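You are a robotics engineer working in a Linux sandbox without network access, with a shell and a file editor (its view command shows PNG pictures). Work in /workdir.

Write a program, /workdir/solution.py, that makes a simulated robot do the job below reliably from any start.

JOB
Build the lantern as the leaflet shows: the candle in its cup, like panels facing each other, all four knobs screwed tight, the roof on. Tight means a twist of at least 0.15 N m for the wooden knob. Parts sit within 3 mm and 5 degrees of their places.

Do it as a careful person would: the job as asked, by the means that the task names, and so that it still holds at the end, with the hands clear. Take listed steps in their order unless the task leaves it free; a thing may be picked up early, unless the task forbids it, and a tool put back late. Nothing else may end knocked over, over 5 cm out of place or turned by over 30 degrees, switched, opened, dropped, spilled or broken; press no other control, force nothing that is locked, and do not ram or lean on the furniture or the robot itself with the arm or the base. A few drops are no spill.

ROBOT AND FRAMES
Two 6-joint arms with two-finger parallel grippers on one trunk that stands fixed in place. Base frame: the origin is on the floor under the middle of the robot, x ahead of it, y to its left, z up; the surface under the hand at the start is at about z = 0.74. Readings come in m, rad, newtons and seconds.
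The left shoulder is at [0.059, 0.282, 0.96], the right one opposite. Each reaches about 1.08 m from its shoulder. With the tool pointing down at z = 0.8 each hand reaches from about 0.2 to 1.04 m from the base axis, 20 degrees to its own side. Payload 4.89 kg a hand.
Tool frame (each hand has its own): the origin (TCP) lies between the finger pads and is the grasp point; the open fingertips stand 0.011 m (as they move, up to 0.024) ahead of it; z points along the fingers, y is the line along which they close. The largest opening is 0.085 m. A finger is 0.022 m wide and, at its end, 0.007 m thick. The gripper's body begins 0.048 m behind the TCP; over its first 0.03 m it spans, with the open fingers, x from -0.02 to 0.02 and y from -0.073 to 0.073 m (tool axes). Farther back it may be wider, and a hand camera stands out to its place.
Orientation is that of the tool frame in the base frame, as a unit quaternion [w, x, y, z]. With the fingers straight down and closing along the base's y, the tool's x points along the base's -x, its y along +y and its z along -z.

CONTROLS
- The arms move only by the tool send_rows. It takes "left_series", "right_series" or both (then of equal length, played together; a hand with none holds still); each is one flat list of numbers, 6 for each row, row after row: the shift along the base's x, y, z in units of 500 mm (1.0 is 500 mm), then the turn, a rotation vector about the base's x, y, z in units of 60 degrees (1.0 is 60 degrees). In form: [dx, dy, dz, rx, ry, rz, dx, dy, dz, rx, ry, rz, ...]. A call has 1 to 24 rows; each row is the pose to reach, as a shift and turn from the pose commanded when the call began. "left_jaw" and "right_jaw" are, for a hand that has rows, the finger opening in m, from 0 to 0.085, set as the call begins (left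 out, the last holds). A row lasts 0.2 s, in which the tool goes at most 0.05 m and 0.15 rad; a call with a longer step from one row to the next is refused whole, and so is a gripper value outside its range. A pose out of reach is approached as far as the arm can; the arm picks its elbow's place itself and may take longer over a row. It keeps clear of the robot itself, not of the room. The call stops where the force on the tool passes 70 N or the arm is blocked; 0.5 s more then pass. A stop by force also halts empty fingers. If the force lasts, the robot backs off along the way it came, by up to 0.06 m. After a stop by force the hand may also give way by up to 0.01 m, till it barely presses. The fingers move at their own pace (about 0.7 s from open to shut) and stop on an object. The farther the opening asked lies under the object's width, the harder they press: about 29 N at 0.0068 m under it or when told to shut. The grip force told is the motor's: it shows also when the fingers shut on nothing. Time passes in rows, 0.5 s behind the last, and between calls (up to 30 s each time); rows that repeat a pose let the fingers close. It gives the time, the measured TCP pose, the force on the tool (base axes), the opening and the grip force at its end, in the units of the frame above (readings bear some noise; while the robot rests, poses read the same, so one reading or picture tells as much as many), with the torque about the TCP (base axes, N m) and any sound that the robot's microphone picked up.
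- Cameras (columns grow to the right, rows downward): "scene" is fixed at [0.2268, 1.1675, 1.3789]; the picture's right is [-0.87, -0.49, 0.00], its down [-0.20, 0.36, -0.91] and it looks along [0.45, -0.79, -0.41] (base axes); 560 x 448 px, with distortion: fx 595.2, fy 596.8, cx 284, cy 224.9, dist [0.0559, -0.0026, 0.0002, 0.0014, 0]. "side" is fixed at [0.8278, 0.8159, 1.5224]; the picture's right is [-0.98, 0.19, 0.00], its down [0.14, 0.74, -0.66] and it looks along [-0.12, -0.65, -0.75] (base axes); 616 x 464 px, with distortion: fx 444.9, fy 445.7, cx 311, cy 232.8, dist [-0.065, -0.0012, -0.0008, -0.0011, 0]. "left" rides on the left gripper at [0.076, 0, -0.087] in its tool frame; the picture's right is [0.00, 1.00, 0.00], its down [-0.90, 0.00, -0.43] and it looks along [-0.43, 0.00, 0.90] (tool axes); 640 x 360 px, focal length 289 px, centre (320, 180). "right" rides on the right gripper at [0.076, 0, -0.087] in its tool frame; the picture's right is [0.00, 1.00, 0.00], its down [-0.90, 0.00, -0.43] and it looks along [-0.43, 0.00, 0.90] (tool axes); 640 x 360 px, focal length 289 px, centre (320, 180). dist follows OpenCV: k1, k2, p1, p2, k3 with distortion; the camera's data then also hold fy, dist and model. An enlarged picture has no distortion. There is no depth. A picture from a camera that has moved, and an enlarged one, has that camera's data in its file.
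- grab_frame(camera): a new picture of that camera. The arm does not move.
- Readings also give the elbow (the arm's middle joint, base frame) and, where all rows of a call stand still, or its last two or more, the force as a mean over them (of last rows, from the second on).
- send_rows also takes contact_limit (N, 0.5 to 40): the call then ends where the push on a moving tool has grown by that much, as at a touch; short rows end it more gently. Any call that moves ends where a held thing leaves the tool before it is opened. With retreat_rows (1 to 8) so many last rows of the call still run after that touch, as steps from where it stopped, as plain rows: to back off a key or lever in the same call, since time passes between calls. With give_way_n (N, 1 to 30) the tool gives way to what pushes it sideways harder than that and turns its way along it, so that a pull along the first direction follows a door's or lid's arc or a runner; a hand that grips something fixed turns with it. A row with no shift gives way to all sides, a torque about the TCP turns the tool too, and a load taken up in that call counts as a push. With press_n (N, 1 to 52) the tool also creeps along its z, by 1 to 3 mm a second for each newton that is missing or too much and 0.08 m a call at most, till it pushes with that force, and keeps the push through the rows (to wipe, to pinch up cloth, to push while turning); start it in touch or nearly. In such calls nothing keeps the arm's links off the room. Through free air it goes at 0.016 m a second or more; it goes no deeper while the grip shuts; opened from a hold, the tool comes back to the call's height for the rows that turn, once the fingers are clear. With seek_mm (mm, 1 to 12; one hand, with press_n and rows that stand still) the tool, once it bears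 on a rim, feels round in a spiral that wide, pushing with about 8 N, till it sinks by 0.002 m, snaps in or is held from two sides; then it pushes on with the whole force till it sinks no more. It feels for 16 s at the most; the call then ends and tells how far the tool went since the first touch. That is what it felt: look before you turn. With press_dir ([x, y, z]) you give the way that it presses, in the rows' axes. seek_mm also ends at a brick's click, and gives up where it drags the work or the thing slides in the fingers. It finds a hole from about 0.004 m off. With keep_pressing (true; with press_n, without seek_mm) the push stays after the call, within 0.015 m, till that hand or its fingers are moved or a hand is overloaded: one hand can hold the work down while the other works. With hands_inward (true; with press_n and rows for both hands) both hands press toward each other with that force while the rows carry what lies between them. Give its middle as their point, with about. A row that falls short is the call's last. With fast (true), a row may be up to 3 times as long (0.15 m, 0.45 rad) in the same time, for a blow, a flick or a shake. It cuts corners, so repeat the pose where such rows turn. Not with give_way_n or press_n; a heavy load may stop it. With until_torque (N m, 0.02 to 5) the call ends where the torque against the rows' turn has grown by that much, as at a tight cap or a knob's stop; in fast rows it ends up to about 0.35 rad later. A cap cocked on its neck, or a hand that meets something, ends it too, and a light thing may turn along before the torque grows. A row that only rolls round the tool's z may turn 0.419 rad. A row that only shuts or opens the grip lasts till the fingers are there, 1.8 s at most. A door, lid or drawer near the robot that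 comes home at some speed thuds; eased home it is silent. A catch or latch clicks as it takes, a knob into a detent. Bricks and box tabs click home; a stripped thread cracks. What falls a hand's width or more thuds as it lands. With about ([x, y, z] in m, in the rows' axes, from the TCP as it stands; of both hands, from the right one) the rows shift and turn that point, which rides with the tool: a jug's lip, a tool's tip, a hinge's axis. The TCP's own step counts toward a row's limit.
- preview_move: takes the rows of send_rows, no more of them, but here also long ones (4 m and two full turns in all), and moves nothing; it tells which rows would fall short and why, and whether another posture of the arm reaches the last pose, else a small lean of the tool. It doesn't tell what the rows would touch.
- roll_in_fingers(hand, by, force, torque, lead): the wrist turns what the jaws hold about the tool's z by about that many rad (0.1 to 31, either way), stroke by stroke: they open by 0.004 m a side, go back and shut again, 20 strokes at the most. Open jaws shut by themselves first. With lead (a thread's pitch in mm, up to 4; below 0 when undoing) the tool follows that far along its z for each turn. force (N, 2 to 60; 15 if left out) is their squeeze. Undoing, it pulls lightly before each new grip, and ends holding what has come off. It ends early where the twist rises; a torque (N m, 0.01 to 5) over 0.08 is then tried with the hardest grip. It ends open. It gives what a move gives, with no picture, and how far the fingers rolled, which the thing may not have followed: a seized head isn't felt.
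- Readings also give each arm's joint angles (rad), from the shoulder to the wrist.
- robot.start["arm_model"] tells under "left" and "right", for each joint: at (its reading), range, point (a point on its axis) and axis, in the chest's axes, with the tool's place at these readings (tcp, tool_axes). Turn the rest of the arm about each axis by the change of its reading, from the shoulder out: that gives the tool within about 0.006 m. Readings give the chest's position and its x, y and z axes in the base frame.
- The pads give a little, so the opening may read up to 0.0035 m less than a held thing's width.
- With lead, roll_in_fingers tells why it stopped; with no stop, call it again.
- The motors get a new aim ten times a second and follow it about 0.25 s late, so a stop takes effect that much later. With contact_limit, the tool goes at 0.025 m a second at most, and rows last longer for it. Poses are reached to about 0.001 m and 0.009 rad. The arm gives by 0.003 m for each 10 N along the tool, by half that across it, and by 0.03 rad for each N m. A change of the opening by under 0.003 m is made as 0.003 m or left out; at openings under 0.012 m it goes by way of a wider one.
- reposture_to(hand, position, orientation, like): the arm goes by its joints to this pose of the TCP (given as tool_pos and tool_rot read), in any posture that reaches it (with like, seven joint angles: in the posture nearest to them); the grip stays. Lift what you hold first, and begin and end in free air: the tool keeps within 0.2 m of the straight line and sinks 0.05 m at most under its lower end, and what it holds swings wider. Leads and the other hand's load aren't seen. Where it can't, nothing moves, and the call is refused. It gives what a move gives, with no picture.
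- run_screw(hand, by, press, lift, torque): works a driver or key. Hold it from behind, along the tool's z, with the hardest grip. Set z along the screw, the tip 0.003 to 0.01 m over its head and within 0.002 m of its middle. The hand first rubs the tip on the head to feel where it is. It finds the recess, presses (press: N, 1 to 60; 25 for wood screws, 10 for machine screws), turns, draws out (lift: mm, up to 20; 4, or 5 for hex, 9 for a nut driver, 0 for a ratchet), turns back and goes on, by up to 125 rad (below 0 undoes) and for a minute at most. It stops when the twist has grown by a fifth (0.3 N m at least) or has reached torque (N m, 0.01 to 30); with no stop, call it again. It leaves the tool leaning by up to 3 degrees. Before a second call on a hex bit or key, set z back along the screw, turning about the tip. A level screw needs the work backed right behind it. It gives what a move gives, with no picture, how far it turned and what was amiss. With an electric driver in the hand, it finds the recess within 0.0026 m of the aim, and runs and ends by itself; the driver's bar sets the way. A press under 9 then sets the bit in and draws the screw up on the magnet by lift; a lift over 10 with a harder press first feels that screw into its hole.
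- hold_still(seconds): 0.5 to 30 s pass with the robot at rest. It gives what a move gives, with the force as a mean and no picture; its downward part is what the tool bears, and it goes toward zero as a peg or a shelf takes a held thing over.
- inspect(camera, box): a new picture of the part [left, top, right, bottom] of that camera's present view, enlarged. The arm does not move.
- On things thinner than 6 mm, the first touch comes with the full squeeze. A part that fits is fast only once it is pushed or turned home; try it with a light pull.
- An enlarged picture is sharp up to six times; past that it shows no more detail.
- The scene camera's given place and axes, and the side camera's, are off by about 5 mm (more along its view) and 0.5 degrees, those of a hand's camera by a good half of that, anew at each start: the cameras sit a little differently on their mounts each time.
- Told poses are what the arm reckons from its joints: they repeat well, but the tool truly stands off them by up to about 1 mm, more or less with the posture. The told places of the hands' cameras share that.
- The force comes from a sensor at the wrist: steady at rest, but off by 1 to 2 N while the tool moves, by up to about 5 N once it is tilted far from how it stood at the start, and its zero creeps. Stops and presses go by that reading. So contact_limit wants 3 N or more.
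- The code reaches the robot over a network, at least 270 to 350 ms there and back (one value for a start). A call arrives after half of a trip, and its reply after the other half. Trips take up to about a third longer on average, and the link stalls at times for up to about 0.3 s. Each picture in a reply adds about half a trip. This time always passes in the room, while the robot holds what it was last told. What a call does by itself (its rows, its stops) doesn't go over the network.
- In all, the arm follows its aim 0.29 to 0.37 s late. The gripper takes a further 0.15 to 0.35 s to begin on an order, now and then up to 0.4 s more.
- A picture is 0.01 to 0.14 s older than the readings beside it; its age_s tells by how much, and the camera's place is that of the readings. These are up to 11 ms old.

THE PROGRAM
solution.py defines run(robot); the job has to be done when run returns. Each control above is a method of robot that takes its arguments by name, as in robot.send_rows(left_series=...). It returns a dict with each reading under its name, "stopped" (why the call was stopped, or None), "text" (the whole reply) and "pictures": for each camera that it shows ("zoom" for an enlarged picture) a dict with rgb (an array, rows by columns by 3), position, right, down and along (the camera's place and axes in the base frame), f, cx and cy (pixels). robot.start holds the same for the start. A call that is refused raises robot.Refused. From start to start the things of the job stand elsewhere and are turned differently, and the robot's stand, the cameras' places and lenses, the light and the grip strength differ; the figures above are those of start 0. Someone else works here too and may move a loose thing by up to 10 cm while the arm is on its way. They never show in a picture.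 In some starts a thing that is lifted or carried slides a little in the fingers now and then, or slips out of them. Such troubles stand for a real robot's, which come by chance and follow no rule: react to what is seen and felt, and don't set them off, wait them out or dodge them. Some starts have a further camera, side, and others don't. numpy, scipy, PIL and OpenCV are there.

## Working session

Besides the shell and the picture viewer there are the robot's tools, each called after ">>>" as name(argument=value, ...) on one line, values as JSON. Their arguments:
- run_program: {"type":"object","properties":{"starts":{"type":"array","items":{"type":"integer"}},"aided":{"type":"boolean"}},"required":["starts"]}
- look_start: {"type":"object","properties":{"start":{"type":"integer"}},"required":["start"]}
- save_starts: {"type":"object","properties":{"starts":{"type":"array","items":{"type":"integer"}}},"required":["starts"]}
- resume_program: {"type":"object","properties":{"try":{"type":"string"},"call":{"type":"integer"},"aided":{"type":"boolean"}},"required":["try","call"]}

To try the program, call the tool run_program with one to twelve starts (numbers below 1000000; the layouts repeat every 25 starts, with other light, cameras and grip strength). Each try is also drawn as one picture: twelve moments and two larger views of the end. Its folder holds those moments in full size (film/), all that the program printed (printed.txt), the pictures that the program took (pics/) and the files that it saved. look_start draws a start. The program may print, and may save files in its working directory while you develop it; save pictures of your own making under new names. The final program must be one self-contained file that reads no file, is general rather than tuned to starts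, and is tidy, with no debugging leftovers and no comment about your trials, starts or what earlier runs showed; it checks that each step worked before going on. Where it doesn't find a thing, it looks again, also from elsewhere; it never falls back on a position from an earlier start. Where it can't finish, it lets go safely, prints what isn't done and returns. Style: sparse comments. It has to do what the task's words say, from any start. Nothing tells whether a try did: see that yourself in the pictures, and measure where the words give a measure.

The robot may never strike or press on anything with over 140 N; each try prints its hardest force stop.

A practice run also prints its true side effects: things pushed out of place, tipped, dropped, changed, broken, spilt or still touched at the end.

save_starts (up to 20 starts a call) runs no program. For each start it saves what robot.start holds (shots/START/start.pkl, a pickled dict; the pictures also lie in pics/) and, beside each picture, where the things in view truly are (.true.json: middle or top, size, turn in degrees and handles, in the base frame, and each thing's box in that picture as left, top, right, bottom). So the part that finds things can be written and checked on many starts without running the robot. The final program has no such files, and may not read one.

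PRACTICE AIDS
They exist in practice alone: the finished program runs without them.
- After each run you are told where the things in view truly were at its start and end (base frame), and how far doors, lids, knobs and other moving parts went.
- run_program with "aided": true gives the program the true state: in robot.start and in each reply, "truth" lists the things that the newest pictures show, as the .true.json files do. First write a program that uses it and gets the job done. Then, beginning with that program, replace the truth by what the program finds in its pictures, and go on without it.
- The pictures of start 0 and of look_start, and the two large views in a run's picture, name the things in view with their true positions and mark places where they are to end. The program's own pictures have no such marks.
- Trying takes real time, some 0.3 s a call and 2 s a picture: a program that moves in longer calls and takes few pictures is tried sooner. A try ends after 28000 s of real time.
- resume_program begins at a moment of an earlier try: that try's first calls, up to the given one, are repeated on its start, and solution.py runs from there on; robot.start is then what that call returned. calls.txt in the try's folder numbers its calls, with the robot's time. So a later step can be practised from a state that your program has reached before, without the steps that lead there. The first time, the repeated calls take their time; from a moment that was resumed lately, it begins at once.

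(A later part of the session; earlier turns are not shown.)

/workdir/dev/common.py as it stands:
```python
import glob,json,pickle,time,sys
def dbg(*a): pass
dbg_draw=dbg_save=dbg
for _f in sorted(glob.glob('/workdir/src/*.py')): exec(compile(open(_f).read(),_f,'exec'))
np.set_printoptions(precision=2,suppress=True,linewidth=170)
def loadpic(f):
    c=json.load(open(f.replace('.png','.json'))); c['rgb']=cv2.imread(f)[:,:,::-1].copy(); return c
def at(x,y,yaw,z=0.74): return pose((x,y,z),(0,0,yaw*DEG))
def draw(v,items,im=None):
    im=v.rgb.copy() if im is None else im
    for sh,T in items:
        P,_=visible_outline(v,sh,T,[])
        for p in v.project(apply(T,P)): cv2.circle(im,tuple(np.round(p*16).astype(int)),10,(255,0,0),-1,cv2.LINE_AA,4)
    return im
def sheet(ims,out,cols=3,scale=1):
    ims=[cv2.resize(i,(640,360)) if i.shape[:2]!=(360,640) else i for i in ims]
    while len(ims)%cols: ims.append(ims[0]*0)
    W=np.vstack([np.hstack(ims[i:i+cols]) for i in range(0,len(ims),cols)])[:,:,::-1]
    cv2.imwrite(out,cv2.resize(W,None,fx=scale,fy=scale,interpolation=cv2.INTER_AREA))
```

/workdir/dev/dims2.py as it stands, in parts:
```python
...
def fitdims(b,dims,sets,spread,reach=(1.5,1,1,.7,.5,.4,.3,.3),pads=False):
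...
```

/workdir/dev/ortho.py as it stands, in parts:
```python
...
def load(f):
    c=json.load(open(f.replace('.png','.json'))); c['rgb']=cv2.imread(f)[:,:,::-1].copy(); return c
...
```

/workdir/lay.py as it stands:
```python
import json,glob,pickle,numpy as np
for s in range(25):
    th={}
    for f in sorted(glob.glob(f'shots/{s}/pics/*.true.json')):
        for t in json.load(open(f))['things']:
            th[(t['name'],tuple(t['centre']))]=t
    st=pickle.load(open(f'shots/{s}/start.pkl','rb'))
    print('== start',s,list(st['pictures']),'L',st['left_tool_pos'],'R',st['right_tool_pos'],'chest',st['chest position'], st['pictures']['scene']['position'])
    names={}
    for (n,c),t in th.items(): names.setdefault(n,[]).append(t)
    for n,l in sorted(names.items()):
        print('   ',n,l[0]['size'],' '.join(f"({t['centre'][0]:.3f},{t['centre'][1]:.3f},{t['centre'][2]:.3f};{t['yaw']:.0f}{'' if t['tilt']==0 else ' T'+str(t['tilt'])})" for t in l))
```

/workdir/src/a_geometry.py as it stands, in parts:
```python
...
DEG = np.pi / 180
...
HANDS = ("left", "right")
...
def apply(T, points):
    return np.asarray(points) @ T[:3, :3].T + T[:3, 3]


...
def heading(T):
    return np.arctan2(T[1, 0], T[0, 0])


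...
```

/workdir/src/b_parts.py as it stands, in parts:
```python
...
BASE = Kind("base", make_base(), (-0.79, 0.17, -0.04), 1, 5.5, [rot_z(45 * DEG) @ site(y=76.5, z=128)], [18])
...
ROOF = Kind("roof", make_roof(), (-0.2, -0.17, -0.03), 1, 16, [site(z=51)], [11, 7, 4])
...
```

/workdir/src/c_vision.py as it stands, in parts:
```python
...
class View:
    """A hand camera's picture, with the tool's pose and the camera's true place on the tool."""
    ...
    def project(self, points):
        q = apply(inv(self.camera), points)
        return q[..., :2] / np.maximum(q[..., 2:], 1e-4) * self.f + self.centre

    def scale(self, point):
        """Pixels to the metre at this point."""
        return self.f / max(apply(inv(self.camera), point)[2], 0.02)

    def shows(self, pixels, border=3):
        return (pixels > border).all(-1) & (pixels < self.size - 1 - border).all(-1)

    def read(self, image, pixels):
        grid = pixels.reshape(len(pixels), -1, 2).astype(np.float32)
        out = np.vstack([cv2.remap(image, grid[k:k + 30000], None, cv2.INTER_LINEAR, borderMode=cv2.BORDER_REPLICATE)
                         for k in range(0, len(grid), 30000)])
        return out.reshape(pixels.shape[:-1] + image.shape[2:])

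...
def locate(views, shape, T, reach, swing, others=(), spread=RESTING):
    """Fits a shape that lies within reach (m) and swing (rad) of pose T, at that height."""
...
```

```bash
cd /workdir && python3 lay.py; ls runs runs/007_start0 runs/007_start0/pics | head -120; cat shots/0/pics/*scene.true.json | head -c 3500
```

```text
== start 0 ['scene', 'right', 'left', 'side'] L [0.4847, 0.2831, 1.0726] R [0.6405, -0.0859, 1.0034] chest [-0.0001, 0.0, 0.96] [0.2268 1.1675 1.3789]
    arched panel [0.093, 0.006, 0.105] (0.762,0.315,0.799;-90) (0.846,0.315,0.799;-90)
    candle cup [0.052, 0.052, 0.018] (0.637,0.151,0.749;94)
    corner post [0.024, 0.024, 0.11] (0.761,0.482,0.795;-102) (0.785,0.545,0.795;-81) (0.978,0.347,0.795;-100) (0.858,0.547,0.795;-116)
    crossed panel [0.093, 0.006, 0.105] (0.804,0.315,0.799;-90) (0.888,0.315,0.799;-90)
    flameless candle [0.042, 0.042, 0.076] (0.747,0.188,0.778;-22)
    lantern base [0.16, 0.16, 0.15] (0.887,0.130,0.815;-97)
    lantern roof [0.076, 0.076, 0.062] (0.797,-0.120,0.771;57)
    top frame [0.15, 0.15, 0.012] (0.998,-0.127,0.746;180)
    wooden knob [0.027, 0.027, 0.026] (0.967,-0.256,0.753;-32) (0.888,-0.293,0.753;81) (0.802,-0.310,0.753;140)
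== start 1 ['scene', 'right', 'left', 'side'] L [0.5321, 0.1758, 1.0755] R [0.5143, -0.2225, 1.0811] chest [-0.0002, -0.0001, 0.9599] [0.4902 1.0372 1.2925]
    arched panel [0.093, 0.006, 0.105] (0.812,0.115,0.799;-90) (0.896,0.115,0.799;-90)
    candle cup [0.052, 0.052, 0.018] (0.704,-0.111,0.749;-156)
    corner post [0.024, 0.024, 0.11] (0.847,0.253,0.795;-117) (0.747,0.197,0.795;-91) (1.016,0.235,0.795;-70) (0.850,0.300,0.795;-61)
    crossed panel [0.093, 0.006, 0.105] (0.854,0.115,0.799;-90) (0.938,0.115,0.799;-90)
    flameless candle [0.042, 0.042, 0.076] (0.823,-0.286,0.778;63)
    lantern base [0.16, 0.16, 0.15] (0.883,-0.095,0.815;-161)
    lantern roof [0.076, 0.076, 0.062] (0.846,-0.586,0.771;-152)
    top frame [0.15, 0.15, 0.012] (1.115,-0.509,0.746;7)
    wooden knob [0.027, 0.027, 0.026] (1.052,-0.247,0.753;-13) (0.815,-0.460,0.753;-136) (0.962,-0.248,0.753;59)
== start 2 ['scene', 'right', 'left', 'side'] L [0.4981, 0.2572, 1.0414] R [0.5286, -0.1871, 1.0869] chest [0.0, 0.0, 0.9599] [ 0.1883 -0.7413  1.2325]
    arched panel [0.093, 0.006, 0.105] (0.762,0.265,0.799;-90) (0.846,0.265,0.799;-90)
    candle cup [0.052, 0.052, 0.018] (0.668,-0.286,0.749;-2)
    corner post [0.024, 0.024, 0.11] (0.910,0.353,0.795;-88) (0.689,0.455,0.795;-86) (0.818,0.424,0.795;-111) (1.010,0.481,0.795;-82)
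    crossed panel [0.093, 0.006, 0.105] (0.804,0.265,0.799;-90) (0.888,0.265,0.799;-90)
    flameless candle [0.042, 0.042, 0.076] (0.718,-0.061,0.778;-159)
    lantern base [0.16, 0.16, 0.15] (0.917,0.080,0.815;168)
    lantern roof [0.076, 0.076, 0.062] (0.899,-0.363,0.771;179)
    top frame [0.15, 0.15, 0.012] (0.947,-0.188,0.746;153)
    wooden knob [0.027, 0.027, 0.026] (0.666,-0.397,0.753;-111) (0.958,-0.476,0.753;-16) (0.768,-0.256,0.753;-168)
== start 3 ['scene', 'right', 'left', 'side'] L [0.5135, 0.2241, 1.0393] R [0.658, -0.2582, 1.0539] chest [-0.0, 0.0001, 0.96] [0.1597 0.6565 1.2961]
    arched panel [0.093, 0.006, 0.105] (0.762,0.215,0.799;-90) (0.846,0.215,0.799;-90)
    candle cup [0.052, 0.052, 0.018] (0.954,0.017,0.749;74)
    corner post [0.024, 0.024, 0.11] (0.656,0.279,0.795;-114) (0.938,0.325,0.795;-98) (1.000,0.374,0.795;-47) (0.768,0.392,0.795;-78)
    crossed panel [0.093, 0.006, 0.105] (0.804,0.215,0.799;-90) (0.888,0.215,0.799;-90)
    flameless candle [0.042, 0.042, 0.076] (0.660,-0.413,0.778;71)
    lantern base [0.16, 0.16, 0.15] (0.778,0.018,0.815;142)
    lantern roof [0.076, 0.076, 0.062] (0.868,-0.470,0.771;-41)
    top frame [0.15, 0.15, 0.012] (0.934,-0.238,0.746;-99)
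    wooden knob [0.027, 0.027, 0.026] (0.794,-0.371,0.753;-178) (0.763,-0.323,0.753;-33) (0.712,-0.249,0.753;-75)
== start 4 ['scene', 'right', 'left', 'side'] L [0.6517, 0.3771, 1.0884] R [0.5734, -0.1765, 1.0259] chest [-0.0001, -0.0, 0.9601] [0.26   0.8436 1.0621]
    arched panel [0.093, 0.006, 0.105] (0.762,0.315,0.799;-90) (0.846,0.315,0.799;-90)
    candle cup [0.052, 0.052, 0.018] (0.716,-0.383,0.749;-9)
    corner post [0.024, 0.024, 0.11] (0.762,0.452,0.795;-78) (0.845,0.495,0.795;-61) (0.982,0.341,0.795;-68) (0.990,0.459,0.795;-47)
    crossed panel [0.093, 0.006, 0.105] (0.804,0.315,0.799;-90) (0.888,0.315,0.799;-90)
    flameless candle [0.042, 0.042, 0.076] (0.898,0.107,0.778;-93)
    lantern base [0.16, 0.16, 0.15] (0.747,0.156,0.815;-72)
    lantern roof [0.076, 0.076, 0.062] (0.772,-0.270,0.771;149)
    top frame [0.15, 0.15, 0.012] (0.753,-0.067,0.746;154)
    wooden knob [0.027, 0.027, 0.026] (0.900,0.021,0.753;-97) (0.903,-0.236,0.753;-102) (0.946,-0.408,0.753;143)
== start 5 ['scene', 'right', 'left', 'side'] L [0.6476, 0.2293, 1.0104] R [0.6949, -0.2853, 1.0161] chest [0.0, 0.0001, 0.9602] [ 0.4294 -1.0329  1.1415]
    arched panel [0.093, 0.006, 0.105] (0.762,0.165,0.799;-90) (0.846,0.165,0.799;-90)
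    candle cup [0.052, 0.052, 0.018] (0.665,-0.061,0.749;149)
    corner post [0.024, 0.024, 0.11] (0.654,0.222,0.795;-99) (0.906,0.413,0.795;-126) (0.954,0.234,0.795;-113) (1.024,0.377,0.795;-64)
    crossed panel [0.093, 0.006, 0.105] (0.804,0.165,0.799;-90) (0.888,0.165,0.799;-90)
    flameless candle [0.042, 0.042, 0.076] (0.747,-0.275,0.778;81)
    lantern base [0.16, 0.16, 0.15] (0.860,-0.068,0.815;1)
    lantern roof [0.076, 0.076, 0.062] (0.967,-0.545,0.771;-122)
    top frame [0.15, 0.15, 0.012] (0.908,-0.337,0.746;97)
    wooden knob [0.027, 0.027, 0.026] (0.807,-0.548,0.753;45) (0.801,-0.465,0.753;0) (0.790,-0.342,0.753;-133)
== start 6 ['scene', 'right', 'left', 'side'] L [0.6235, 0.2899, 1.0664] R [0.6686, -0.2413, 1.0046] chest [-0.0001, -0.0001, 0.96] [-0.2289 -0.8816  1.2545]
    arched panel [0.093, 0.006, 0.105] (0.762,0.115,0.799;-90) (0.846,0.115,0.799;-90)
    candle cup [0.052, 0.052, 0.018] (0.649,-0.173,0.749;-96)
    corner post [0.024, 0.024, 0.11] (0.687,0.230,0.795;-61) (0.812,0.231,0.795;-119) (0.820,0.285,0.795;-68) (0.891,0.211,0.795;-61)
    crossed panel [0.093, 0.006, 0.105] (0.804,0.115,0.799;-90) (0.888,0.115,0.799;-90)
    flameless candle [0.042, 0.042, 0.076] (0.961,-0.314,0.778;-77)
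    lantern base [0.16, 0.16, 0.15] (0.812,-0.051,0.815;-1)
    lantern roof [0.076, 0.076, 0.062] (1.090,-0.298,0.771;54)
    top frame [0.15, 0.15, 0.012] (0.806,-0.270,0.746;9)
    wooden knob [0.027, 0.027, 0.026] (0.705,-0.416,0.753;-44) (0.956,-0.473,0.753;-29) (0.673,-0.259,0.753;63)
== start 7 ['scene', 'right', 'left', 'side'] L [0.536, 0.1662, 1.0387] R [0.668, -0.3356, 1.0673] chest [0.0001, -0.0001, 0.96] [0.1159 0.9344 1.2461]
    arched panel [0.093, 0.006, 0.105] (0.762,0.115,0.799;-90) (0.846,0.115,0.799;-90)
    candle cup [0.052, 0.052, 0.018] (0.720,-0.020,0.749;-87)
    corner post [0.024, 0.024, 0.11] (0.740,0.270,0.795;-92) (0.743,0.223,0.795;-100) (0.909,0.263,0.795;-73) (0.814,0.328,0.795;-114)
    crossed panel [0.093, 0.006, 0.105] (0.804,0.115,0.799;-90) (0.888,0.115,0.799;-90)
    flameless candle [0.042, 0.042, 0.076] (0.975,-0.241,0.778;-65)
    lantern base [0.16, 0.16, 0.15] (0.873,-0.095,0.815;-15)
    lantern roof [0.076, 0.076, 0.062] (1.121,-0.459,0.771;147)
    top frame [0.15, 0.15, 0.012] (0.844,-0.308,0.746;-79)
    wooden knob [0.027, 0.027, 0.026] (0.672,-0.179,0.753;179) (0.884,-0.443,0.753;-56) (0.649,-0.330,0.753;133)
== start 8 ['scene', 'right', 'left', 'side'] L [0.6785, 0.3112, 0.9926] R [0.5227, -0.2016, 1.0445] chest [0.0, 0.0001, 0.96] [-0.0166  0.876   1.2264]
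    arched panel [0.093, 0.006, 0.105] (0.762,0.115,0.799;-90) (0.846,0.115,0.799;-90)
    candle cup [0.052, 0.052, 0.018] (0.878,-0.597,0.749;-118)
    corner post [0.024, 0.024, 0.11] (0.731,0.212,0.795;-103) (0.743,0.298,0.795;-109) (0.934,0.253,0.795;-66) (0.876,0.333,0.795;-58)
    crossed panel [0.093, 0.006, 0.105] (0.804,0.115,0.799;-90) (0.888,0.115,0.799;-90)
    flameless candle [0.042, 0.042, 0.076] (0.642,-0.360,0.778;83)
    lantern base [0.16, 0.16, 0.15] (0.779,-0.054,0.815;147)
    lantern roof [0.076, 0.076, 0.062] (0.730,-0.453,0.771;59)
    top frame [0.15, 0.15, 0.012] (0.818,-0.273,0.746;-95)
    wooden knob [0.027, 0.027, 0.026] (1.046,-0.291,0.753;0) (0.915,-0.389,0.753;30) (0.682,-0.264,0.753;1)
== start 9 ['scene', 'right', 'left', 'side'] L [0.6055, 0.2644, 0.9922] R [0.6664, -0.3054, 1.0957] chest [-0.0002, -0.0001, 0.96] [ 0.3123 -0.8495  1.3015]
    arched panel [0.093, 0.006, 0.105] (0.762,0.215,0.799;-90) (0.846,0.215,0.799;-90)
    candle cup [0.052, 0.052, 0.018] (0.931,-0.086,0.749;158)
    corner post [0.024, 0.024, 0.11] (0.756,0.339,0.795;-71) (0.917,0.302,0.795;-90) (0.813,0.360,0.795;-122) (0.959,0.317,0.795;-76)
    crossed panel [0.093, 0.006, 0.105] (0.804,0.215,0.799;-90) (0.888,0.215,0.799;-90)
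    flameless candle [0.042, 0.042, 0.076] (0.675,-0.494,0.778;-29)
    lantern base [0.16, 0.16, 0.15] (0.756,0.032,0.815;-131)
    lantern roof [0.076, 0.076, 0.062] (0.876,-0.437,0.771;119)
    top frame [0.15, 0.15, 0.012] (0.839,-0.259,0.746;-50)
    wooden knob [0.027, 0.027, 0.026] (0.966,-0.482,0.753;-89) (0.635,-0.219,0.753;-176) (1.093,-0.292,0.753;77)
== start 10 ['scene', 'right', 'left', 'side'] L [0.5378, 0.2934, 1.0247] R [0.6011, -0.282, 0.995] chest [-0.0, 0.0002, 0.9599] [0.43   0.8281 1.2196]
    arched panel [0.093, 0.006, 0.105] (0.762,0.215,0.799;-90) (0.846,0.215,0.799;-90)
    candle cup [0.052, 0.052, 0.018] (0.669,-0.356,0.749;76)
    corner post [0.024, 0.024, 0.11] (0.731,0.375,0.795;-102) (0.816,0.362,0.795;-81) (0.888,0.330,0.795;-94) (0.840,0.425,0.795;-48)
    crossed panel [0.093, 0.006, 0.105] (0.804,0.215,0.799;-90) (0.888,0.215,0.799;-90)
    flameless candle [0.042, 0.042, 0.076] (0.773,-0.372,0.778;58)
    lantern base [0.16, 0.16, 0.15] (0.697,-0.032,0.815;178)
    lantern roof [0.076, 0.076, 0.062] (0.818,-0.498,0.771;-88)
    top frame [0.15, 0.15, 0.012] (0.911,-0.092,0.746;113)
    wooden knob [0.027, 0.027, 0.026] (0.933,-0.513,0.753;-154) (0.871,-0.412,0.753;-81) (0.730,-0.162,0.753;-53)
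== start 11 ['scene', 'right', 'left', 'side'] L [0.6015, 0.2938, 1.0826] R [0.674, -0.235, 1.0164] chest [0.0, -0.0001, 0.96] [0.1131 0.9388 1.3953]
    arched panel [0.093, 0.006, 0.105] (0.762,0.215,0.799;-90) (0.846,0.215,0.799;-90)
    candle cup [0.052, 0.052, 0.018] (0.665,-0.333,0.749;140)
    corner post [0.024, 0.024, 0.11] (0.793,0.352,0.795;-74) (0.923,0.370,0.795;-66) (0.869,0.346,0.795;-115) (0.825,0.401,0.795;-69)
    crossed panel [0.093, 0.006, 0.105] (0.804,0.215,0.799;-90) (0.888,0.215,0.799;-90)
    flameless candle [0.042, 0.042, 0.076] (0.769,-0.130,0.778;-143)
    lantern base [0.16, 0.16, 0.15] (0.927,0.020,0.815;-76)
    lantern roof [0.076, 0.076, 0.062] (0.971,-0.491,0.771;120)
    top frame [0.15, 0.15, 0.012] (0.977,-0.300,0.746;-6)
    wooden knob [0.027, 0.027, 0.026] (1.001,-0.164,0.753;79) (0.879,-0.160,0.753;-42) (0.672,-0.114,0.753;173)
== start 12 ['scene', 'right', 'left', 'side'] L [0.67, 0.3538, 1.0089] R [0.5295, -0.1847, 1.0213] chest [0.0, -0.0, 0.9601] [ 0.6378 -0.9276  1.2702]
    arched panel [0.093, 0.006, 0.105] (0.812,0.165,0.799;-90) (0.896,0.165,0.799;-90)
    candle cup [0.052, 0.052, 0.018] (1.055,-0.376,0.749;50)
    corner post [0.024, 0.024, 0.11] (0.861,0.284,0.795;-75) (0.766,0.275,0.795;-107) (0.988,0.311,0.795;-84) (0.860,0.362,0.795;-86)
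    crossed panel [0.093, 0.006, 0.105] (0.854,0.165,0.799;-90) (0.938,0.165,0.799;-90)
    flameless candle [0.042, 0.042, 0.076] (0.834,-0.479,0.778;152)
    lantern base [0.16, 0.16, 0.15] (0.883,-0.054,0.815;-74)
    lantern roof [0.076, 0.076, 0.062] (0.963,-0.491,0.771;-152)
    top frame [0.15, 0.15, 0.012] (0.867,-0.253,0.746;-85)
    wooden knob [0.027, 0.027, 0.026] (0.675,-0.266,0.753;28) (0.700,-0.049,0.753;73) (0.745,-0.257,0.753;169)
== start 13 ['scene', 'right', 'left', 'side'] L [0.642, 0.273, 0.9864] R [0.5458, -0.262, 1.0123] chest [-0.0, -0.0002, 0.9599] [ 0.1321 -0.8388  1.1098]
    arched panel [0.093, 0.006, 0.105] (0.762,0.215,0.799;-90) (0.846,0.215,0.799;-90)
    candle cup [0.052, 0.052, 0.018] (0.688,-0.236,0.749;74)
    corner post [0.024, 0.024, 0.11] (0.701,0.312,0.795;-112) (0.775,0.315,0.795;-55) (0.890,0.355,0.795;-115) (0.996,0.333,0.795;-83)
    crossed panel [0.093, 0.006, 0.105] (0.804,0.215,0.799;-90) (0.888,0.215,0.799;-90)
    flameless candle [0.042, 0.042, 0.076] (0.743,-0.145,0.778;-115)
    lantern base [0.16, 0.16, 0.15] (0.688,0.037,0.815;168)
    lantern roof [0.076, 0.076, 0.062] (0.661,-0.380,0.771;7)
    top frame [0.15, 0.15, 0.012] (0.894,0.022,0.746;21)
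    wooden knob [0.027, 0.027, 0.026] (0.961,-0.369,0.753;-29) (0.912,-0.210,0.753;-69) (0.756,-0.361,0.753;13)
== start 14 ['scene', 'right', 'left', 'side'] L [0.608, 0.2855, 0.9897] R [0.5915, -0.2459, 1.0836] chest [0.0001, -0.0002, 0.9598] [ 0.5559 -0.9111  1.1385]
    arched panel [0.093, 0.006, 0.105] (0.812,0.165,0.799;-90) (0.896,0.165,0.799;-90)
    candle cup [0.052, 0.052, 0.018] (0.987,-0.021,0.749;-25)
    corner post [0.024, 0.024, 0.11] (0.782,0.271,0.795;-76) (0.935,0.412,0.795;-118) (1.034,0.316,0.795;-84) (0.837,0.341,0.795;-63)
    crossed panel [0.093, 0.006, 0.105] (0.854,0.165,0.799;-90) (0.938,0.165,0.799;-90)
    flameless candle [0.042, 0.042, 0.076] (0.671,-0.176,0.778;-165)
    lantern base [0.16, 0.16, 0.15] (0.835,-0.017,0.815;89)
    lantern roof [0.076, 0.076, 0.062] (1.104,-0.421,0.771;-2)
    top frame [0.15, 0.15, 0.012] (0.846,-0.216,0.746;-80)
    wooden knob [0.027, 0.027, 0.026] (0.947,-0.479,0.753;-29) (0.743,-0.396,0.753;-37) (0.825,-0.449,0.753;83)
== start 15 ['scene', 'right', 'left', 'side'] L [0.6454, 0.3194, 1.0] R [0.6106, -0.328, 1.0374] chest [0.0002, 0.0, 0.9602] [0.3797 0.8808 1.1016]
    arched panel [0.093, 0.006, 0.105] (0.762,0.215,0.799;-90) (0.846,0.215,0.799;-90)
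    candle cup [0.052, 0.052, 0.018] (0.716,0.102,0.749;-79)
    corner post [0.024, 0.024, 0.11] (0.684,0.272,0.795;-125) (0.911,0.471,0.795;-56) (0.929,0.335,0.795;-67) (0.856,0.362,0.795;-110)
    crossed panel [0.093, 0.006, 0.105] (0.804,0.215,0.799;-90) (0.888,0.215,0.799;-90)
    flameless candle [0.042, 0.042, 0.076] (0.720,-0.086,0.778;-178)
    lantern base [0.16, 0.16, 0.15] (0.925,0.001,0.815;175)
    lantern roof [0.076, 0.076, 0.062] (0.831,-0.493,0.771;50)
    top frame [0.15, 0.15, 0.012] (0.860,-0.189,0.746;-99)
    wooden knob [0.027, 0.027, 0.026] (0.895,-0.337,0.753;-90) (0.831,-0.324,0.753;113) (0.777,-0.357,0.753;158)
== start 16 ['scene', 'right', 'left', 'side'] L [0.6922, 0.3862, 1.0421] R [0.5855, -0.1732, 1.0779] chest [0.0001, -0.0001, 0.9601] [ 0.2124 -0.7185  1.2648]
    arched panel [0.093, 0.006, 0.105] (0.762,0.315,0.799;-90) (0.846,0.315,0.799;-90)
    candle cup [0.052, 0.052, 0.018] (0.692,0.177,0.749;-15)
    corner post [0.024, 0.024, 0.11] (0.689,0.372,0.795;-113) (0.719,0.540,0.795;-76) (0.977,0.309,0.795;-93) (0.986,0.436,0.795;-121)
    crossed panel [0.093, 0.006, 0.105] (0.804,0.315,0.799;-90) (0.888,0.315,0.799;-90)
    flameless candle [0.042, 0.042, 0.076] (0.727,-0.041,0.778;-164)
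    lantern base [0.16, 0.16, 0.15] (0.896,0.128,0.815;-149)
    lantern roof [0.076, 0.076, 0.062] (0.877,-0.423,0.771;-81)
    top frame [0.15, 0.15, 0.012] (0.682,-0.327,0.746;82)
    wooden knob [0.027, 0.027, 0.026] (0.910,-0.115,0.753;149) (0.733,0.024,0.753;-160) (0.743,-0.203,0.753;130)
== start 17 ['scene', 'right', 'left', 'side'] L [0.619, 0.3059, 1.0481] R [0.6215, -0.1919, 1.0865] chest [0.0, 0.0, 0.9602] [-0.124   0.8131  1.2631]
    arched panel [0.093, 0.006, 0.105] (0.762,0.215,0.799;-90) (0.846,0.215,0.799;-90)
    candle cup [0.052, 0.052, 0.018] (0.759,-0.127,0.749;-85)
    corner post [0.024, 0.024, 0.11] (0.688,0.272,0.795;-73) (0.722,0.369,0.795;-57) (0.895,0.364,0.795;-80) (0.955,0.317,0.795;-67)
    crossed panel [0.093, 0.006, 0.105] (0.804,0.215,0.799;-90) (0.888,0.215,0.799;-90)
    flameless candle [0.042, 0.042, 0.076] (0.763,-0.347,0.778;105)
    lantern base [0.16, 0.16, 0.15] (0.858,0.046,0.815;111)
    lantern roof [0.076, 0.076, 0.062] (1.006,-0.391,0.771;179)
    top frame [0.15, 0.15, 0.012] (0.924,-0.234,0.746;-79)
    wooden knob [0.027, 0.027, 0.026] (0.645,0.123,0.753;-180) (0.653,-0.220,0.753;-24) (0.712,-0.198,0.753;-44)
== start 18 ['scene', 'right', 'left', 'side'] L [0.5462, 0.2624, 1.0795] R [0.5197, -0.2122, 1.0826] chest [-0.0001, -0.0001, 0.96] [0.5058 0.8897 1.1356]
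    arched panel [0.093, 0.006, 0.105] (0.812,0.265,0.799;-90) (0.896,0.265,0.799;-90)
    candle cup [0.052, 0.052, 0.018] (0.737,-0.163,0.749;-174)
    corner post [0.024, 0.024, 0.11] (0.741,0.343,0.795;-111) (0.747,0.470,0.795;-81) (0.996,0.358,0.795;-117) (0.821,0.478,0.795;-90)
    crossed panel [0.093, 0.006, 0.105] (0.854,0.265,0.799;-90) (0.938,0.265,0.799;-90)
    flameless candle [0.042, 0.042, 0.076] (0.771,-0.275,0.778;102)
    lantern base [0.16, 0.16, 0.15] (0.951,0.083,0.815;110)
    lantern roof [0.076, 0.076, 0.062] (0.962,-0.348,0.771;-170)
    top frame [0.15, 0.15, 0.012] (0.920,-0.158,0.746;-86)
    wooden knob [0.027, 0.027, 0.026] (0.783,0.108,0.753;167) (0.729,-0.053,0.753;-133) (0.820,-0.477,0.753;-82)
== start 19 ['scene', 'right', 'left', 'side'] L [0.6588, 0.3738, 1.0506] R [0.6679, -0.2764, 0.9986] chest [0.0001, -0.0, 0.96] [-0.1827 -0.8268  1.365 ]
    arched panel [0.093, 0.006, 0.105] (0.762,0.215,0.799;-90) (0.846,0.215,0.799;-90)
    candle cup [0.052, 0.052, 0.018] (0.866,-0.322,0.749;-26)
    corner post [0.024, 0.024, 0.11] (0.731,0.336,0.795;-83) (0.776,0.362,0.795;-61) (0.856,0.310,0.795;-72) (0.882,0.427,0.795;-66)
    crossed panel [0.093, 0.006, 0.105] (0.804,0.215,0.799;-90) (0.888,0.215,0.799;-90)
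    flameless candle [0.042, 0.042, 0.076] (0.666,-0.264,0.778;153)
    lantern base [0.16, 0.16, 0.15] (0.742,0.049,0.815;-112)
    lantern roof [0.076, 0.076, 0.062] (1.079,-0.357,0.771;-145)
    top frame [0.15, 0.15, 0.012] (0.806,-0.165,0.746;174)
    wooden knob [0.027, 0.027, 0.026] (0.738,-0.349,0.753;-111) (0.647,-0.401,0.753;81) (0.987,-0.257,0.753;-37)
== start 20 ['scene', 'right', 'left', 'side'] L [0.6484, 0.4268, 1.0852] R [0.5756, -0.1504, 1.0536] chest [-0.0001, 0.0001, 0.9601] [ 0.1398 -0.7575  1.07  ]
    arched panel [0.093, 0.006, 0.105] (0.762,0.265,0.799;-90) (0.846,0.265,0.799;-90)
    candle cup [0.052, 0.052, 0.018] (0.965,-0.139,0.749;134)
    corner post [0.024, 0.024, 0.11] (0.688,0.318,0.795;-70) (0.733,0.452,0.795;-73) (0.822,0.424,0.795;-123) (0.871,0.465,0.795;-85)
    crossed panel [0.093, 0.006, 0.105] (0.804,0.265,0.799;-90) (0.888,0.265,0.799;-90)
    flameless candle [0.042, 0.042, 0.076] (1.042,-0.354,0.778;-49)
    lantern base [0.16, 0.16, 0.15] (0.719,0.071,0.815;179)
    lantern roof [0.076, 0.076, 0.062] (0.857,-0.128,0.771;19)
    top frame [0.15, 0.15, 0.012] (0.921,0.099,0.746;-60)
    wooden knob [0.027, 0.027, 0.026] (0.891,-0.353,0.753;94) (0.894,-0.489,0.753;91) (0.686,-0.314,0.753;142)
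== start 21 ['scene', 'right', 'left', 'side'] L [0.6159, 0.4088, 1.0231] R [0.665, -0.2258, 1.0143] chest [0.0001, -0.0, 0.9601] [ 0.0163 -0.9     1.3188]
    arched panel [0.093, 0.006, 0.105] (0.762,0.265,0.799;-90) (0.846,0.265,0.799;-90)
    candle cup [0.052, 0.052, 0.018] (0.654,-0.134,0.749;-152)
    corner post [0.024, 0.024, 0.11] (0.780,0.358,0.795;-99) (0.752,0.497,0.795;-110) (0.800,0.434,0.795;-116) (0.969,0.385,0.795;-121)
    crossed panel [0.093, 0.006, 0.105] (0.804,0.265,0.799;-90) (0.888,0.265,0.799;-90)
    flameless candle [0.042, 0.042, 0.076] (0.665,-0.287,0.778;143)
    lantern base [0.16, 0.16, 0.15] (0.897,0.071,0.815;65)
    lantern roof [0.076, 0.076, 0.062] (0.778,-0.197,0.771;87)
    top frame [0.15, 0.15, 0.012] (0.922,-0.183,0.746;86)
    wooden knob [0.027, 0.027, 0.026] (0.728,-0.309,0.753;-8) (0.800,-0.404,0.753;73) (0.988,-0.363,0.753;30)
== start 22 ['scene', 'right', 'left', 'side'] L [0.5133, 0.2254, 1.0841] R [0.6171, -0.2737, 1.0828] chest [-0.0001, -0.0001, 0.9603] [ 0.7706 -1.2324  1.2877]
    arched panel [0.093, 0.006, 0.105] (0.812,0.165,0.799;-90) (0.896,0.165,0.799;-90)
    candle cup [0.052, 0.052, 0.018] (1.062,-0.244,0.749;-69)
    corner post [0.024, 0.024, 0.11] (0.863,0.314,0.795;-96) (0.887,0.398,0.795;-130) (0.938,0.283,0.795;-103) (0.838,0.397,0.795;-111)
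    crossed panel [0.093, 0.006, 0.105] (0.854,0.165,0.799;-90) (0.938,0.165,0.799;-90)
    flameless candle [0.042, 0.042, 0.076] (0.752,-0.221,0.778;77)
    lantern base [0.16, 0.16, 0.15] (0.792,-0.018,0.815;-161)
    lantern roof [0.076, 0.076, 0.062] (1.064,-0.377,0.771;55)
    top frame [0.15, 0.15, 0.012] (0.882,-0.270,0.746;-100)
    wooden knob [0.027, 0.027, 0.026] (0.737,-0.335,0.753;177) (0.716,-0.283,0.753;105) (0.687,-0.175,0.753;143)
== start 23 ['scene', 'right', 'left', 'side'] L [0.504, 0.2454, 1.0857] R [0.6376, -0.3055, 1.0404] chest [0.0001, -0.0001, 0.9601] [0.5451 0.8401 1.2894]
    arched panel [0.093, 0.006, 0.105] (0.762,0.215,0.799;-90) (0.846,0.215,0.799;-90)
    candle cup [0.052, 0.052, 0.018] (0.695,-0.046,0.749;-98)
    corner post [0.024, 0.024, 0.11] (0.685,0.209,0.795;-88) (0.812,0.411,0.795;-99) (0.779,0.346,0.795;-78) (0.913,0.408,0.795;-74)
    crossed panel [0.093, 0.006, 0.105] (0.804,0.215,0.799;-90) (0.888,0.215,0.799;-90)
    flameless candle [0.042, 0.042, 0.076] (0.770,-0.231,0.778;-106)
    lantern base [0.16, 0.16, 0.15] (0.849,0.013,0.815;-178)
    lantern roof [0.076, 0.076, 0.062] (1.051,-0.446,0.771;52)
    top frame [0.15, 0.15, 0.012] (0.945,-0.188,0.746;-114)
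    wooden knob [0.027, 0.027, 0.026] (0.691,-0.466,0.753;-150) (0.689,-0.349,0.753;-12) (0.930,-0.362,0.753;-71)
== start 24 ['scene', 'right', 'left', 'side'] L [0.6624, 0.2602, 1.0569] R [0.5462, -0.3447, 1.0559] chest [-0.0001, 0.0001, 0.96] [-0.0144  0.8365  1.3028]
    arched panel [0.093, 0.006, 0.105] (0.762,0.115,0.799;-90) (0.846,0.115,0.799;-90)
    candle cup [0.052, 0.052, 0.018] (0.660,-0.351,0.749;-83)
    corner post [0.024, 0.024, 0.11] (0.668,0.168,0.795;-76) (0.782,0.290,0.795;-108) (0.881,0.263,0.795;-116) (0.916,0.206,0.795;-74)
    crossed panel [0.093, 0.006, 0.105] (0.804,0.115,0.799;-90) (0.888,0.115,0.799;-90)
    flameless candle [0.042, 0.042, 0.076] (0.759,-0.100,0.778;88)
    lantern base [0.16, 0.16, 0.15] (0.928,-0.083,0.815;-103)
    lantern roof [0.076, 0.076, 0.062] (0.754,-0.544,0.771;37)
    top frame [0.15, 0.15, 0.012] (0.806,-0.338,0.746;-102)
    wooden knob [0.027, 0.027, 0.026] (1.116,-0.501,0.753;-174) (0.947,-0.329,0.753;169) (0.964,-0.255,0.753;168)
runs:
003_start0
004_start0
005_start0
006_start16
006_start19
006_start4
006_start6
007_start0
008_start0

runs/007_start0:
calls.txt
d0101_measure.jpg
d0109_measure.jpg
d0113_measure.jpg
d0120_grip.jpg
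d0120_measure.jpg
d0120_near.jpg
d0129_measure.jpg
film
film.png
pics
printed.txt
solution.py
state0109.pkl
state0125.pkl

runs/007_start0/pics:
000_left.json
000_left.png
000_right.json
000_right.png
000_scene.json
000_scene.png
000_side.json
000_side.png
004_left.json
004_left.png
005_zoom.json
005_zoom.png
006_zoom.json
006_zoom.png
009_left.json
009_left.png
010_zoom.json
010_zoom.png
011_zoom.json
011_zoom.png
013_left.json
013_left.png
016_left.json
016_left.png
020_left.json
020_left.png
022_left.json
022_left.png
025_left.json
025_left.png
029_right.json
029_right.png
030_zoom.json
030_zoom.png
031_zoom.json
031_zoom.png
034_right.json
034_right.png
036_right.json
036_right.png
039_right.json
039_right.png
043_right.json
043_right.png
045_right.json
045_right.png
048_right.json
048_right.png
052_left.json
052_left.png
055_left.json
055_left.png
057_left.json
057_left.png
060_left.json
060_left.png
062_left.json
062_left.png
065_left.json
065_left.png
067_left.json
067_left.png
071_right.json
071_right.png
073_right.json
073_right.png
076_right.json
076_right.png
078_right.json
078_right.png
081_right.json
081_right.png
083_right.json
083_right.png
085_right.json
085_right.png
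089_left.json
089_left.png
091_left.json
091_left.png
094_left.json
094_left.png
096_left.json
096_left.png
098_left.json
098_left.png
100_left.json
100_left.png
103_left.json
103_left.png
106_right.json
{"time_s": 0.0, "things": [{"name": "lantern base", "centre": [0.887, 0.13, 0.815], "size": [0.16, 0.16, 0.15], "yaw": -97.0, "tilt": 0, "foot_top_z": [0.74, 0.89], "box": [214, 191, 311, 286]}, {"name": "candle cup", "centre": [0.637, 0.151, 0.749], "size": [0.052, 0.052, 0.018], "yaw": 94.0, "tilt": 0, "foot_top_z": [0.74, 0.758], "box": [347, 281, 373, 302]}, {"name": "flameless candle", "centre": [0.747, 0.188, 0.778], "size": [0.042, 0.042, 0.076], "yaw": -22.0, "tilt": 0, "foot_top_z": [0.74, 0.816], "box": [294, 258, 315, 294]}, {"name": "corner post", "centre": [0.761, 0.482, 0.795], "size": [0.024, 0.024, 0.11], "yaw": -102.0, "tilt": 0, "foot_top_z": [0.74, 0.85], "box": [205, 302, 228, 367]}, {"name": "corner post", "centre": [0.785, 0.545, 0.795], "size": [0.024, 0.024, 0.11], "yaw": -81.0, "tilt": 0, "foot_top_z": [0.74, 0.85], "box": [169, 316, 195, 384]}, {"name": "corner post", "centre": [0.978, 0.347, 0.795], "size": [0.024, 0.024, 0.11], "yaw": -100.0, "tilt": 0, "foot_top_z": [0.74, 0.85], "box": [159, 245, 180, 300]}, {"name": "corner post", "centre": [0.858, 0.547, 0.795], "size": [0.024, 0.024, 0.11], "yaw": -116.0, "tilt": 0, "foot_top_z": [0.74, 0.85], "box": [134, 305, 160, 371]}, {"name": "arched panel", "centre": [0.762, 0.315, 0.799], "size": [0.093, 0.006, 0.105], "yaw": -90.0, "tilt": 0, "foot_top_z": [0.746, 0.851], "box": [253, 256, 281, 318]}, {"name": "crossed panel", "centre": [0.804, 0.315, 0.799], "size": [0.093, 0.006, 0.105], "yaw": -90.0, "tilt": 0, "foot_top_z": [0.746, 0.851], "box": [233, 252, 263, 312]}, {"name": "arched panel",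 "centre": [0.846, 0.315, 0.799], "size": [0.093, 0.006, 0.105], "yaw": -90.0, "tilt": 0, "foot_top_z": [0.746, 0.851], "box": [216, 247, 245, 306]}, {"name": "crossed panel", "centre": [0.888, 0.315, 0.799], "size": [0.093, 0.006, 0.105], "yaw": -90.0, "tilt": 0, "foot_top_z": [0.746, 0.851], "box": [198, 243, 229, 301]}, {"name": "top frame", "centre": [0.998, -0.127, 0.746], "size": [0.15, 0.15, 0.012], "yaw": 180.0, "tilt": 0, "foot_top_z": [0.74, 0.752], "box": [246, 199, 315, 232]}, {"name": "lantern roof", "centre": [0.797, -0.12, 0.771], "size": [0.076, 0.076, 0.062], "yaw": 57.0, "tilt": 0, "foot_top_z": [0.74, 0.802], "box": [323, 210, 365, 239]}, {"name": "wooden knob", "centre": [0.967, -0.256, 0.753], "size": [0.027, 0.027, 0.026], "yaw": -32.0, "tilt": 0, "foot_top_z": [0.74, 0.766], "box": [305, 194, 315, 205]}, {"name": "wooden knob", "centre": [0.888, -0.293, 0.753], "size": [0.027, 0.027, 0.026], "yaw": 81.0, "tilt": 0, "foot_top_z": [0.74, 0.766], "box": [336, 195, 344, 206]}, {"name": "wooden knob", "centre": [0.802, -0.31, 0.753], "size": [0.027, 0.027, 0.026], "yaw": 140.0, "tilt": 0, "foot_top_z": [0.74, 0.766], "box": [365, 198, 375, 209]}]}
```

View /workdir/runs/007_start0/film.png

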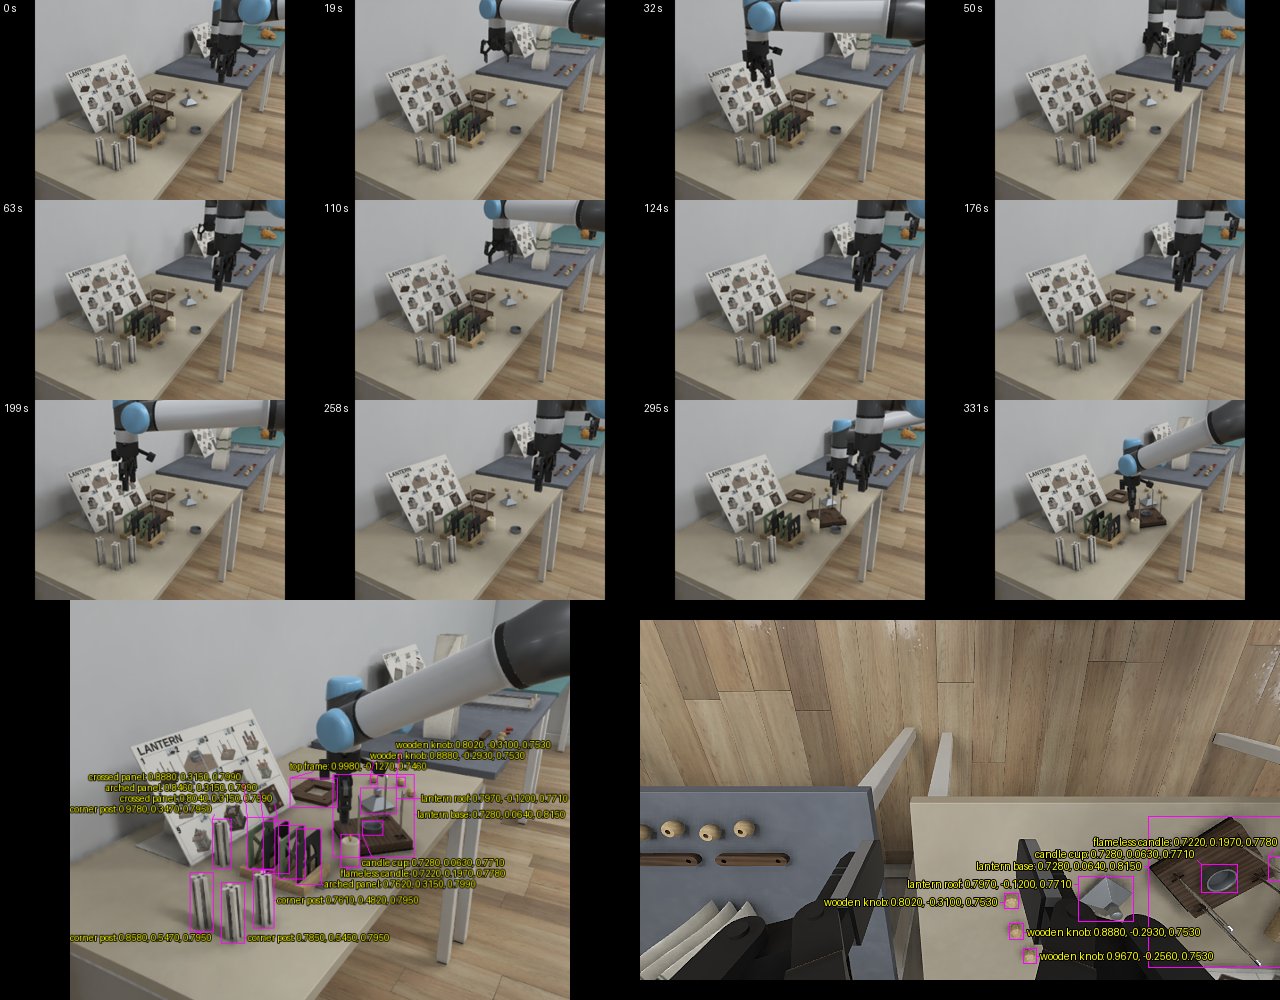

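```bash
cd /workdir && sed -n 1,45p dev/dims2.py; sed -n 1,25p dev/shapes0.py; ls runs/004_start0/pics | wc -l; tail -5 runs/007_start0/calls.txt | cut -c1-200
```

```text
exec(open('dev/common.py').read()); exec(open('dev/shapes0.py').read())
import inspect
from scipy.spatial import cKDTree
def fitdims(b,dims,sets,spread,reach=(1.5,1,1,.7,.5,.4,.3,.3),pads=False):
    global PADS
    d={k:inspect.signature(b).parameters[k].default for k in dims}; d0=dict(d); poses=[T for v,T in sets]
    for R in reach:
        sh=b(**d); alts=[b(**{**d,k:d[k]+0.02}) for k in dims]; n=len(dims)
        if pads: PADS=sh
        N=n+6*len(sets); A=np.zeros((N,N)); g=np.zeros(N); A[range(n),range(n)]=1/4; g[:n]=[(d0[k]-d[k])/4 for k in dims]; q=[]
        for i,(views,T0) in enumerate(sets):
            own=np.arange(n+6*i,n+6*i+6); A[own,own]=spread**-2.; g[own]=spread**-2.*offset(poses[i],T0); idx=np.r_[0:n,own]
            for v in views:
                m=Matches(v,sh,poses[i],[],R*MM)
                if not len(m.points): continue
                r,w,s,W=m.equations(poses[i]); eye=apply(inv(poses[i]),v.camera[:3,3]); J=[]
                for a in alts:
                    Q=a.outline(eye)[0]; dd,ii=cKDTree(Q).query(m.points); J.append((((Q[ii]-m.points)*(dd<6e-5)[:,None]@poses[i][:3,:3].T)*s).sum(1)/0.02)
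                J=np.c_[np.array(J).T,s,np.cross(W-poses[i][:3,3],s)]; A[np.ix_(idx,idx)]+=J.T@(J*w[:,None]); g[idx]+=J.T@(w*r); q.append(w.mean())
        x=np.linalg.solve(A,g)
        for k,e in zip(dims,x): d[k]+=e
        poses=[moved(T,x[n+6*i:n+6*i+6]) for i,T in enumerate(poses)]
    sd=np.sqrt(np.diag(np.linalg.inv(A)))
    print(b.__name__,' '.join(f'{k}={d[k]:.2f}±{e:.2f}' for k,e in zip(dims,sd)),'q',np.round(np.mean(q),2))
    return b(**d),poses
if __name__=='__main__':
    M=pickle.load(open('dev/mounts.pkl','rb')); sets=[]; ps=[]
    for st in (4,6,16,19):
        data,truth=pickle.load(open(f'runs/006_start{st}/data.pkl','rb'))
        vs=[View(d[2],M[st,'left'],d[3]) for d in data if d[1]=='left' and d[0]=='finger']
        for v in vs: v.tool=np.eye(4)
        sets.append((vs,np.eye(4)))
        items=[d for d in data if d[1]=='left' and d[0].startswith('cal')]
        ps.append(([View(d[2],M[st,'left'],d[3]) for d in items],at(*map(float,items[0][0].split()[3:]))))
    sh,poses=fitdims(pads_shape,['y','y1','y2','tip','back','w','r'],sets,np.array([.0001]*3+[.0005]*3),pads=True)
    for T in poses: print(offset(np.eye(4),T)*1000)
    sheet([draw(v,[(sh,T)]) for (vs,_),T in zip(sets,poses) for v in vs][:4],'m1.png',2,0.75)
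    ps=[(vs,locate(vs,post_shape(),T,0.003,2*DEG).pose) for vs,T in ps]
    fitdims(post_shape,['side','groove','depth','bore','h'],ps,RESTING)
def base_shape(side=156,top=24,pad=160,padh=4,pitch=55,pocket=26,recess=27,shank=2.7,tip=3.0,tipz=142,flat=2.0,cham=148.5):
    rods=square(2*pitch,0)[:,:2]
    solids=[box((-pad/2,pad/2),(-pad/2,pad/2),(0,padh)),box((-side/2,side/2),(-side/2,side/2),(padh,top))]
    edges=facets(square(side,padh),square(side,top))+loop(square(pad,0))+loop(ring(recess,top))
    cones=[]
    for at in rods:
        solids.append(np.vstack([ring(shank,top,12,at),ring(shank,150,12,at)*[1,1,1]]))
        edges+=loop(square(pocket,top,at))+loop(ring(flat,150,12,at))+loop(ring(tip,tipz,12,at))
        cones+=[(*at,shank,top,shank,tipz),(*at,tip,tipz,tip,cham)]
    return Shape(solids,edges,cones,4)
def post_shape(side=24,groove=7.0,depth=5,bore=3.6,h=110):
    s,g,d=side/2,groove/2,side/2-depth
    o=np.vstack(quarters([(s,-g,0),(d,-g,0),(d,g,0),(s,g,0),(s,s,0)]))
    solids=[box((-d,d),(-d,d),(0,h))]+quarters(box((g,s),(g,s),(0,h)))
    return Shape(solids,facets(o,o+[0,0,h])+loop(ring(bore,h,16)),spacing=2.5)
def cup_shape(r=26,ri=23,h=18,floor=3):
    return Shape([np.vstack([ring(r,0),ring(r,h)])],loop(ring(r,0))+loop(ring(r,h))+loop(ring(ri,h)),[(0,0,r,0,r,h)])
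def candle_shape(r=21,h=58.5,rt=20,ht=60,fl=4,fz=66):
    return Shape([np.vstack([ring(r,0),ring(r,h),ring(rt,ht)])],loop(ring(r,0))+loop(ring(rt,ht)),[(0,0,r,0,r,h),(0,0,fl,fz,0.8,76)])
def knob_shape(r0=9.5,r1=13.4,r2=8.2,z1=3,z2=19,h=26):
    rs=[ring(r0,0,8),ring(r1,z1,8),ring(r1,z2,8),ring(r2,h,8)]
    return Shape([np.vstack(rs)],facets(*rs),spacing=2)
def roof_shape(side=76,z0=6,z1=8,top=20,z2=43,r=8,z3=60,spig=58):
    rs=[square(side,z0),square(side,z1),square(top,z2)]
    return Shape([np.vstack(rs),np.vstack([ring(r,z2,16),ring(r,62,16)]),box((-spig/2,spig/2),(-spig/2,spig/2),(0,z0))],facets(*rs)+loop(ring(r,z2,16)),[(0,0,r,z2,r,z3)])
90
125 319.1 s send_rows
126 324.7 s send_rows
127 326.0 s send_rows
128 330.8 s send_rows
129 331.1 s grab_frame
```

```bash
cd /workdir && cat > dev/dims5.py <<'EOF'
import sys; sys.argv=['x']
src=open('dev/dims2.py').read().split("if __name__")[0]; exec(src)
st=pickle.load(open('runs/007_start0/state0109.pkl','rb')); M=dict(zip(HANDS,st['mounts']))
def views(run,lo,hi):
    out=[]
    for f in sorted(glob.glob(f'runs/{run}/pics/*.png')):
        n=int(f.split('/')[-1][:3]); name=f.split('_')[-1][:-4]
        if not lo<=n<=hi or name in('scene','side'): continue
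        p=loadpic(f); h=name if name in HANDS else last
        last=h
        out.append(View(p,M[h],0.085)); out[-1].n=n; out[-1].name=name
    return out
V=views('007_start0',1,100)+views('004_start0',1,999)
def near(T,sh,d): return [v for v in V if v.shows(v.project(apply(T,sh.middle)[None]),30)[0] and v.scale(T[:3,3])>d]
T=at(0.887,0.130,-97); vs=near(T,BASE.shape,600); print(len(vs),[(v.n,v.name,int(v.scale(T[:3,3]))) for v in vs])
FIX=np.array([0.02,0.02,0.0001,0.0005,0.0005,0.3])
T=locate(vs,BASE.shape,T,0.003,2*DEG).pose; print(T[:3,3],heading(T)/DEG); T=at(*T[:2,3],heading(T)/DEG)
sh,ps=fitdims(base_shape,['side','top','pad','padh','pitch','pocket','recess','shank','tip','tipz','flat'],[(vs,T)],FIX); print(ps[0][:3,3])
best=sorted(vs,key=lambda v:-v.scale(T[:3,3]))[:4]; ims=[draw(v,[(sh,ps[0])]) for v in best]
T=at(0.797,-0.120,57); vs=near(T,ROOF.shape,600); print(len(vs),[(v.n,v.name,int(v.scale(T[:3,3]))) for v in vs])
T=locate(vs,ROOF.shape,T,0.003,2*DEG).pose; print(T[:3,3],heading(T)/DEG); T=at(*T[:2,3],heading(T)/DEG)
sh,ps=fitdims(roof_shape,['side','z0','z1','top','z2','r','z3'],[(vs,T)],FIX,reach=(3,2,1.5,1,1,.7,.5,.4,.3,.3)); print(ps[0][:3,3])
best=sorted(vs,key=lambda v:-v.scale(T[:3,3]))[:2]; ims+=[draw(v,[(sh,ps[0])]) for v in best]
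sheet(ims,'m1.png',2,1)
EOF
python3 dev/dims5.py
```

```text
19 [(5, 'zoom', 1521), (13, 'left', 611), (16, 'left', 729), (20, 'left', 654), (22, 'left', 813), (52, 'left', 637), (57, 'left', 606), (60, 'left', 681), (62, 'left', 631), (65, 'left', 745), (81, 'right', 752), (94, 'left', 617), (96, 'left', 642), (98, 'left', 619), (100, 'left', 679), (27, 'zoom', 1296), (33, 'zoom', 1294), (38, 'zoom', 1277), (39, 'zoom', 4802)]
[0.89 0.13 0.74] -97.43303336776468
base_shape side=156.85±0.06 top=25.66±0.09 pad=159.38±0.10 padh=1.96±0.19 pitch=54.27±0.02 pocket=25.23±0.07 recess=26.91±0.04 shank=2.53±0.02 tip=2.87±0.06 tipz=143.08±0.15 flat=2.47±0.05 q 0.56
[0.89 0.13 0.74]
18 [(29, 'right', 611), (31, 'zoom', 1631), (36, 'right', 617), (39, 'right', 739), (43, 'right', 674), (60, 'left', 611), (62, 'left', 816), (71, 'right', 683), (76, 'right', 634), (78, 'right', 717), (81, 'right', 669), (83, 'right', 797), (94, 'left', 618), (96, 'left', 640), (98, 'left', 735), (33, 'zoom', 1062), (70, 'zoom', 2898), (75, 'zoom', 3037)]
[ 0.8  -0.12  0.74] 56.54942502538298
roof_shape side=75.51±0.06 z0=9.41±0.17 z1=10.22±0.12 top=19.01±0.18 z2=40.41±0.16 r=8.45±0.09 z3=60.00±2.00 q 0.53
[ 0.8  -0.12  0.74]
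```

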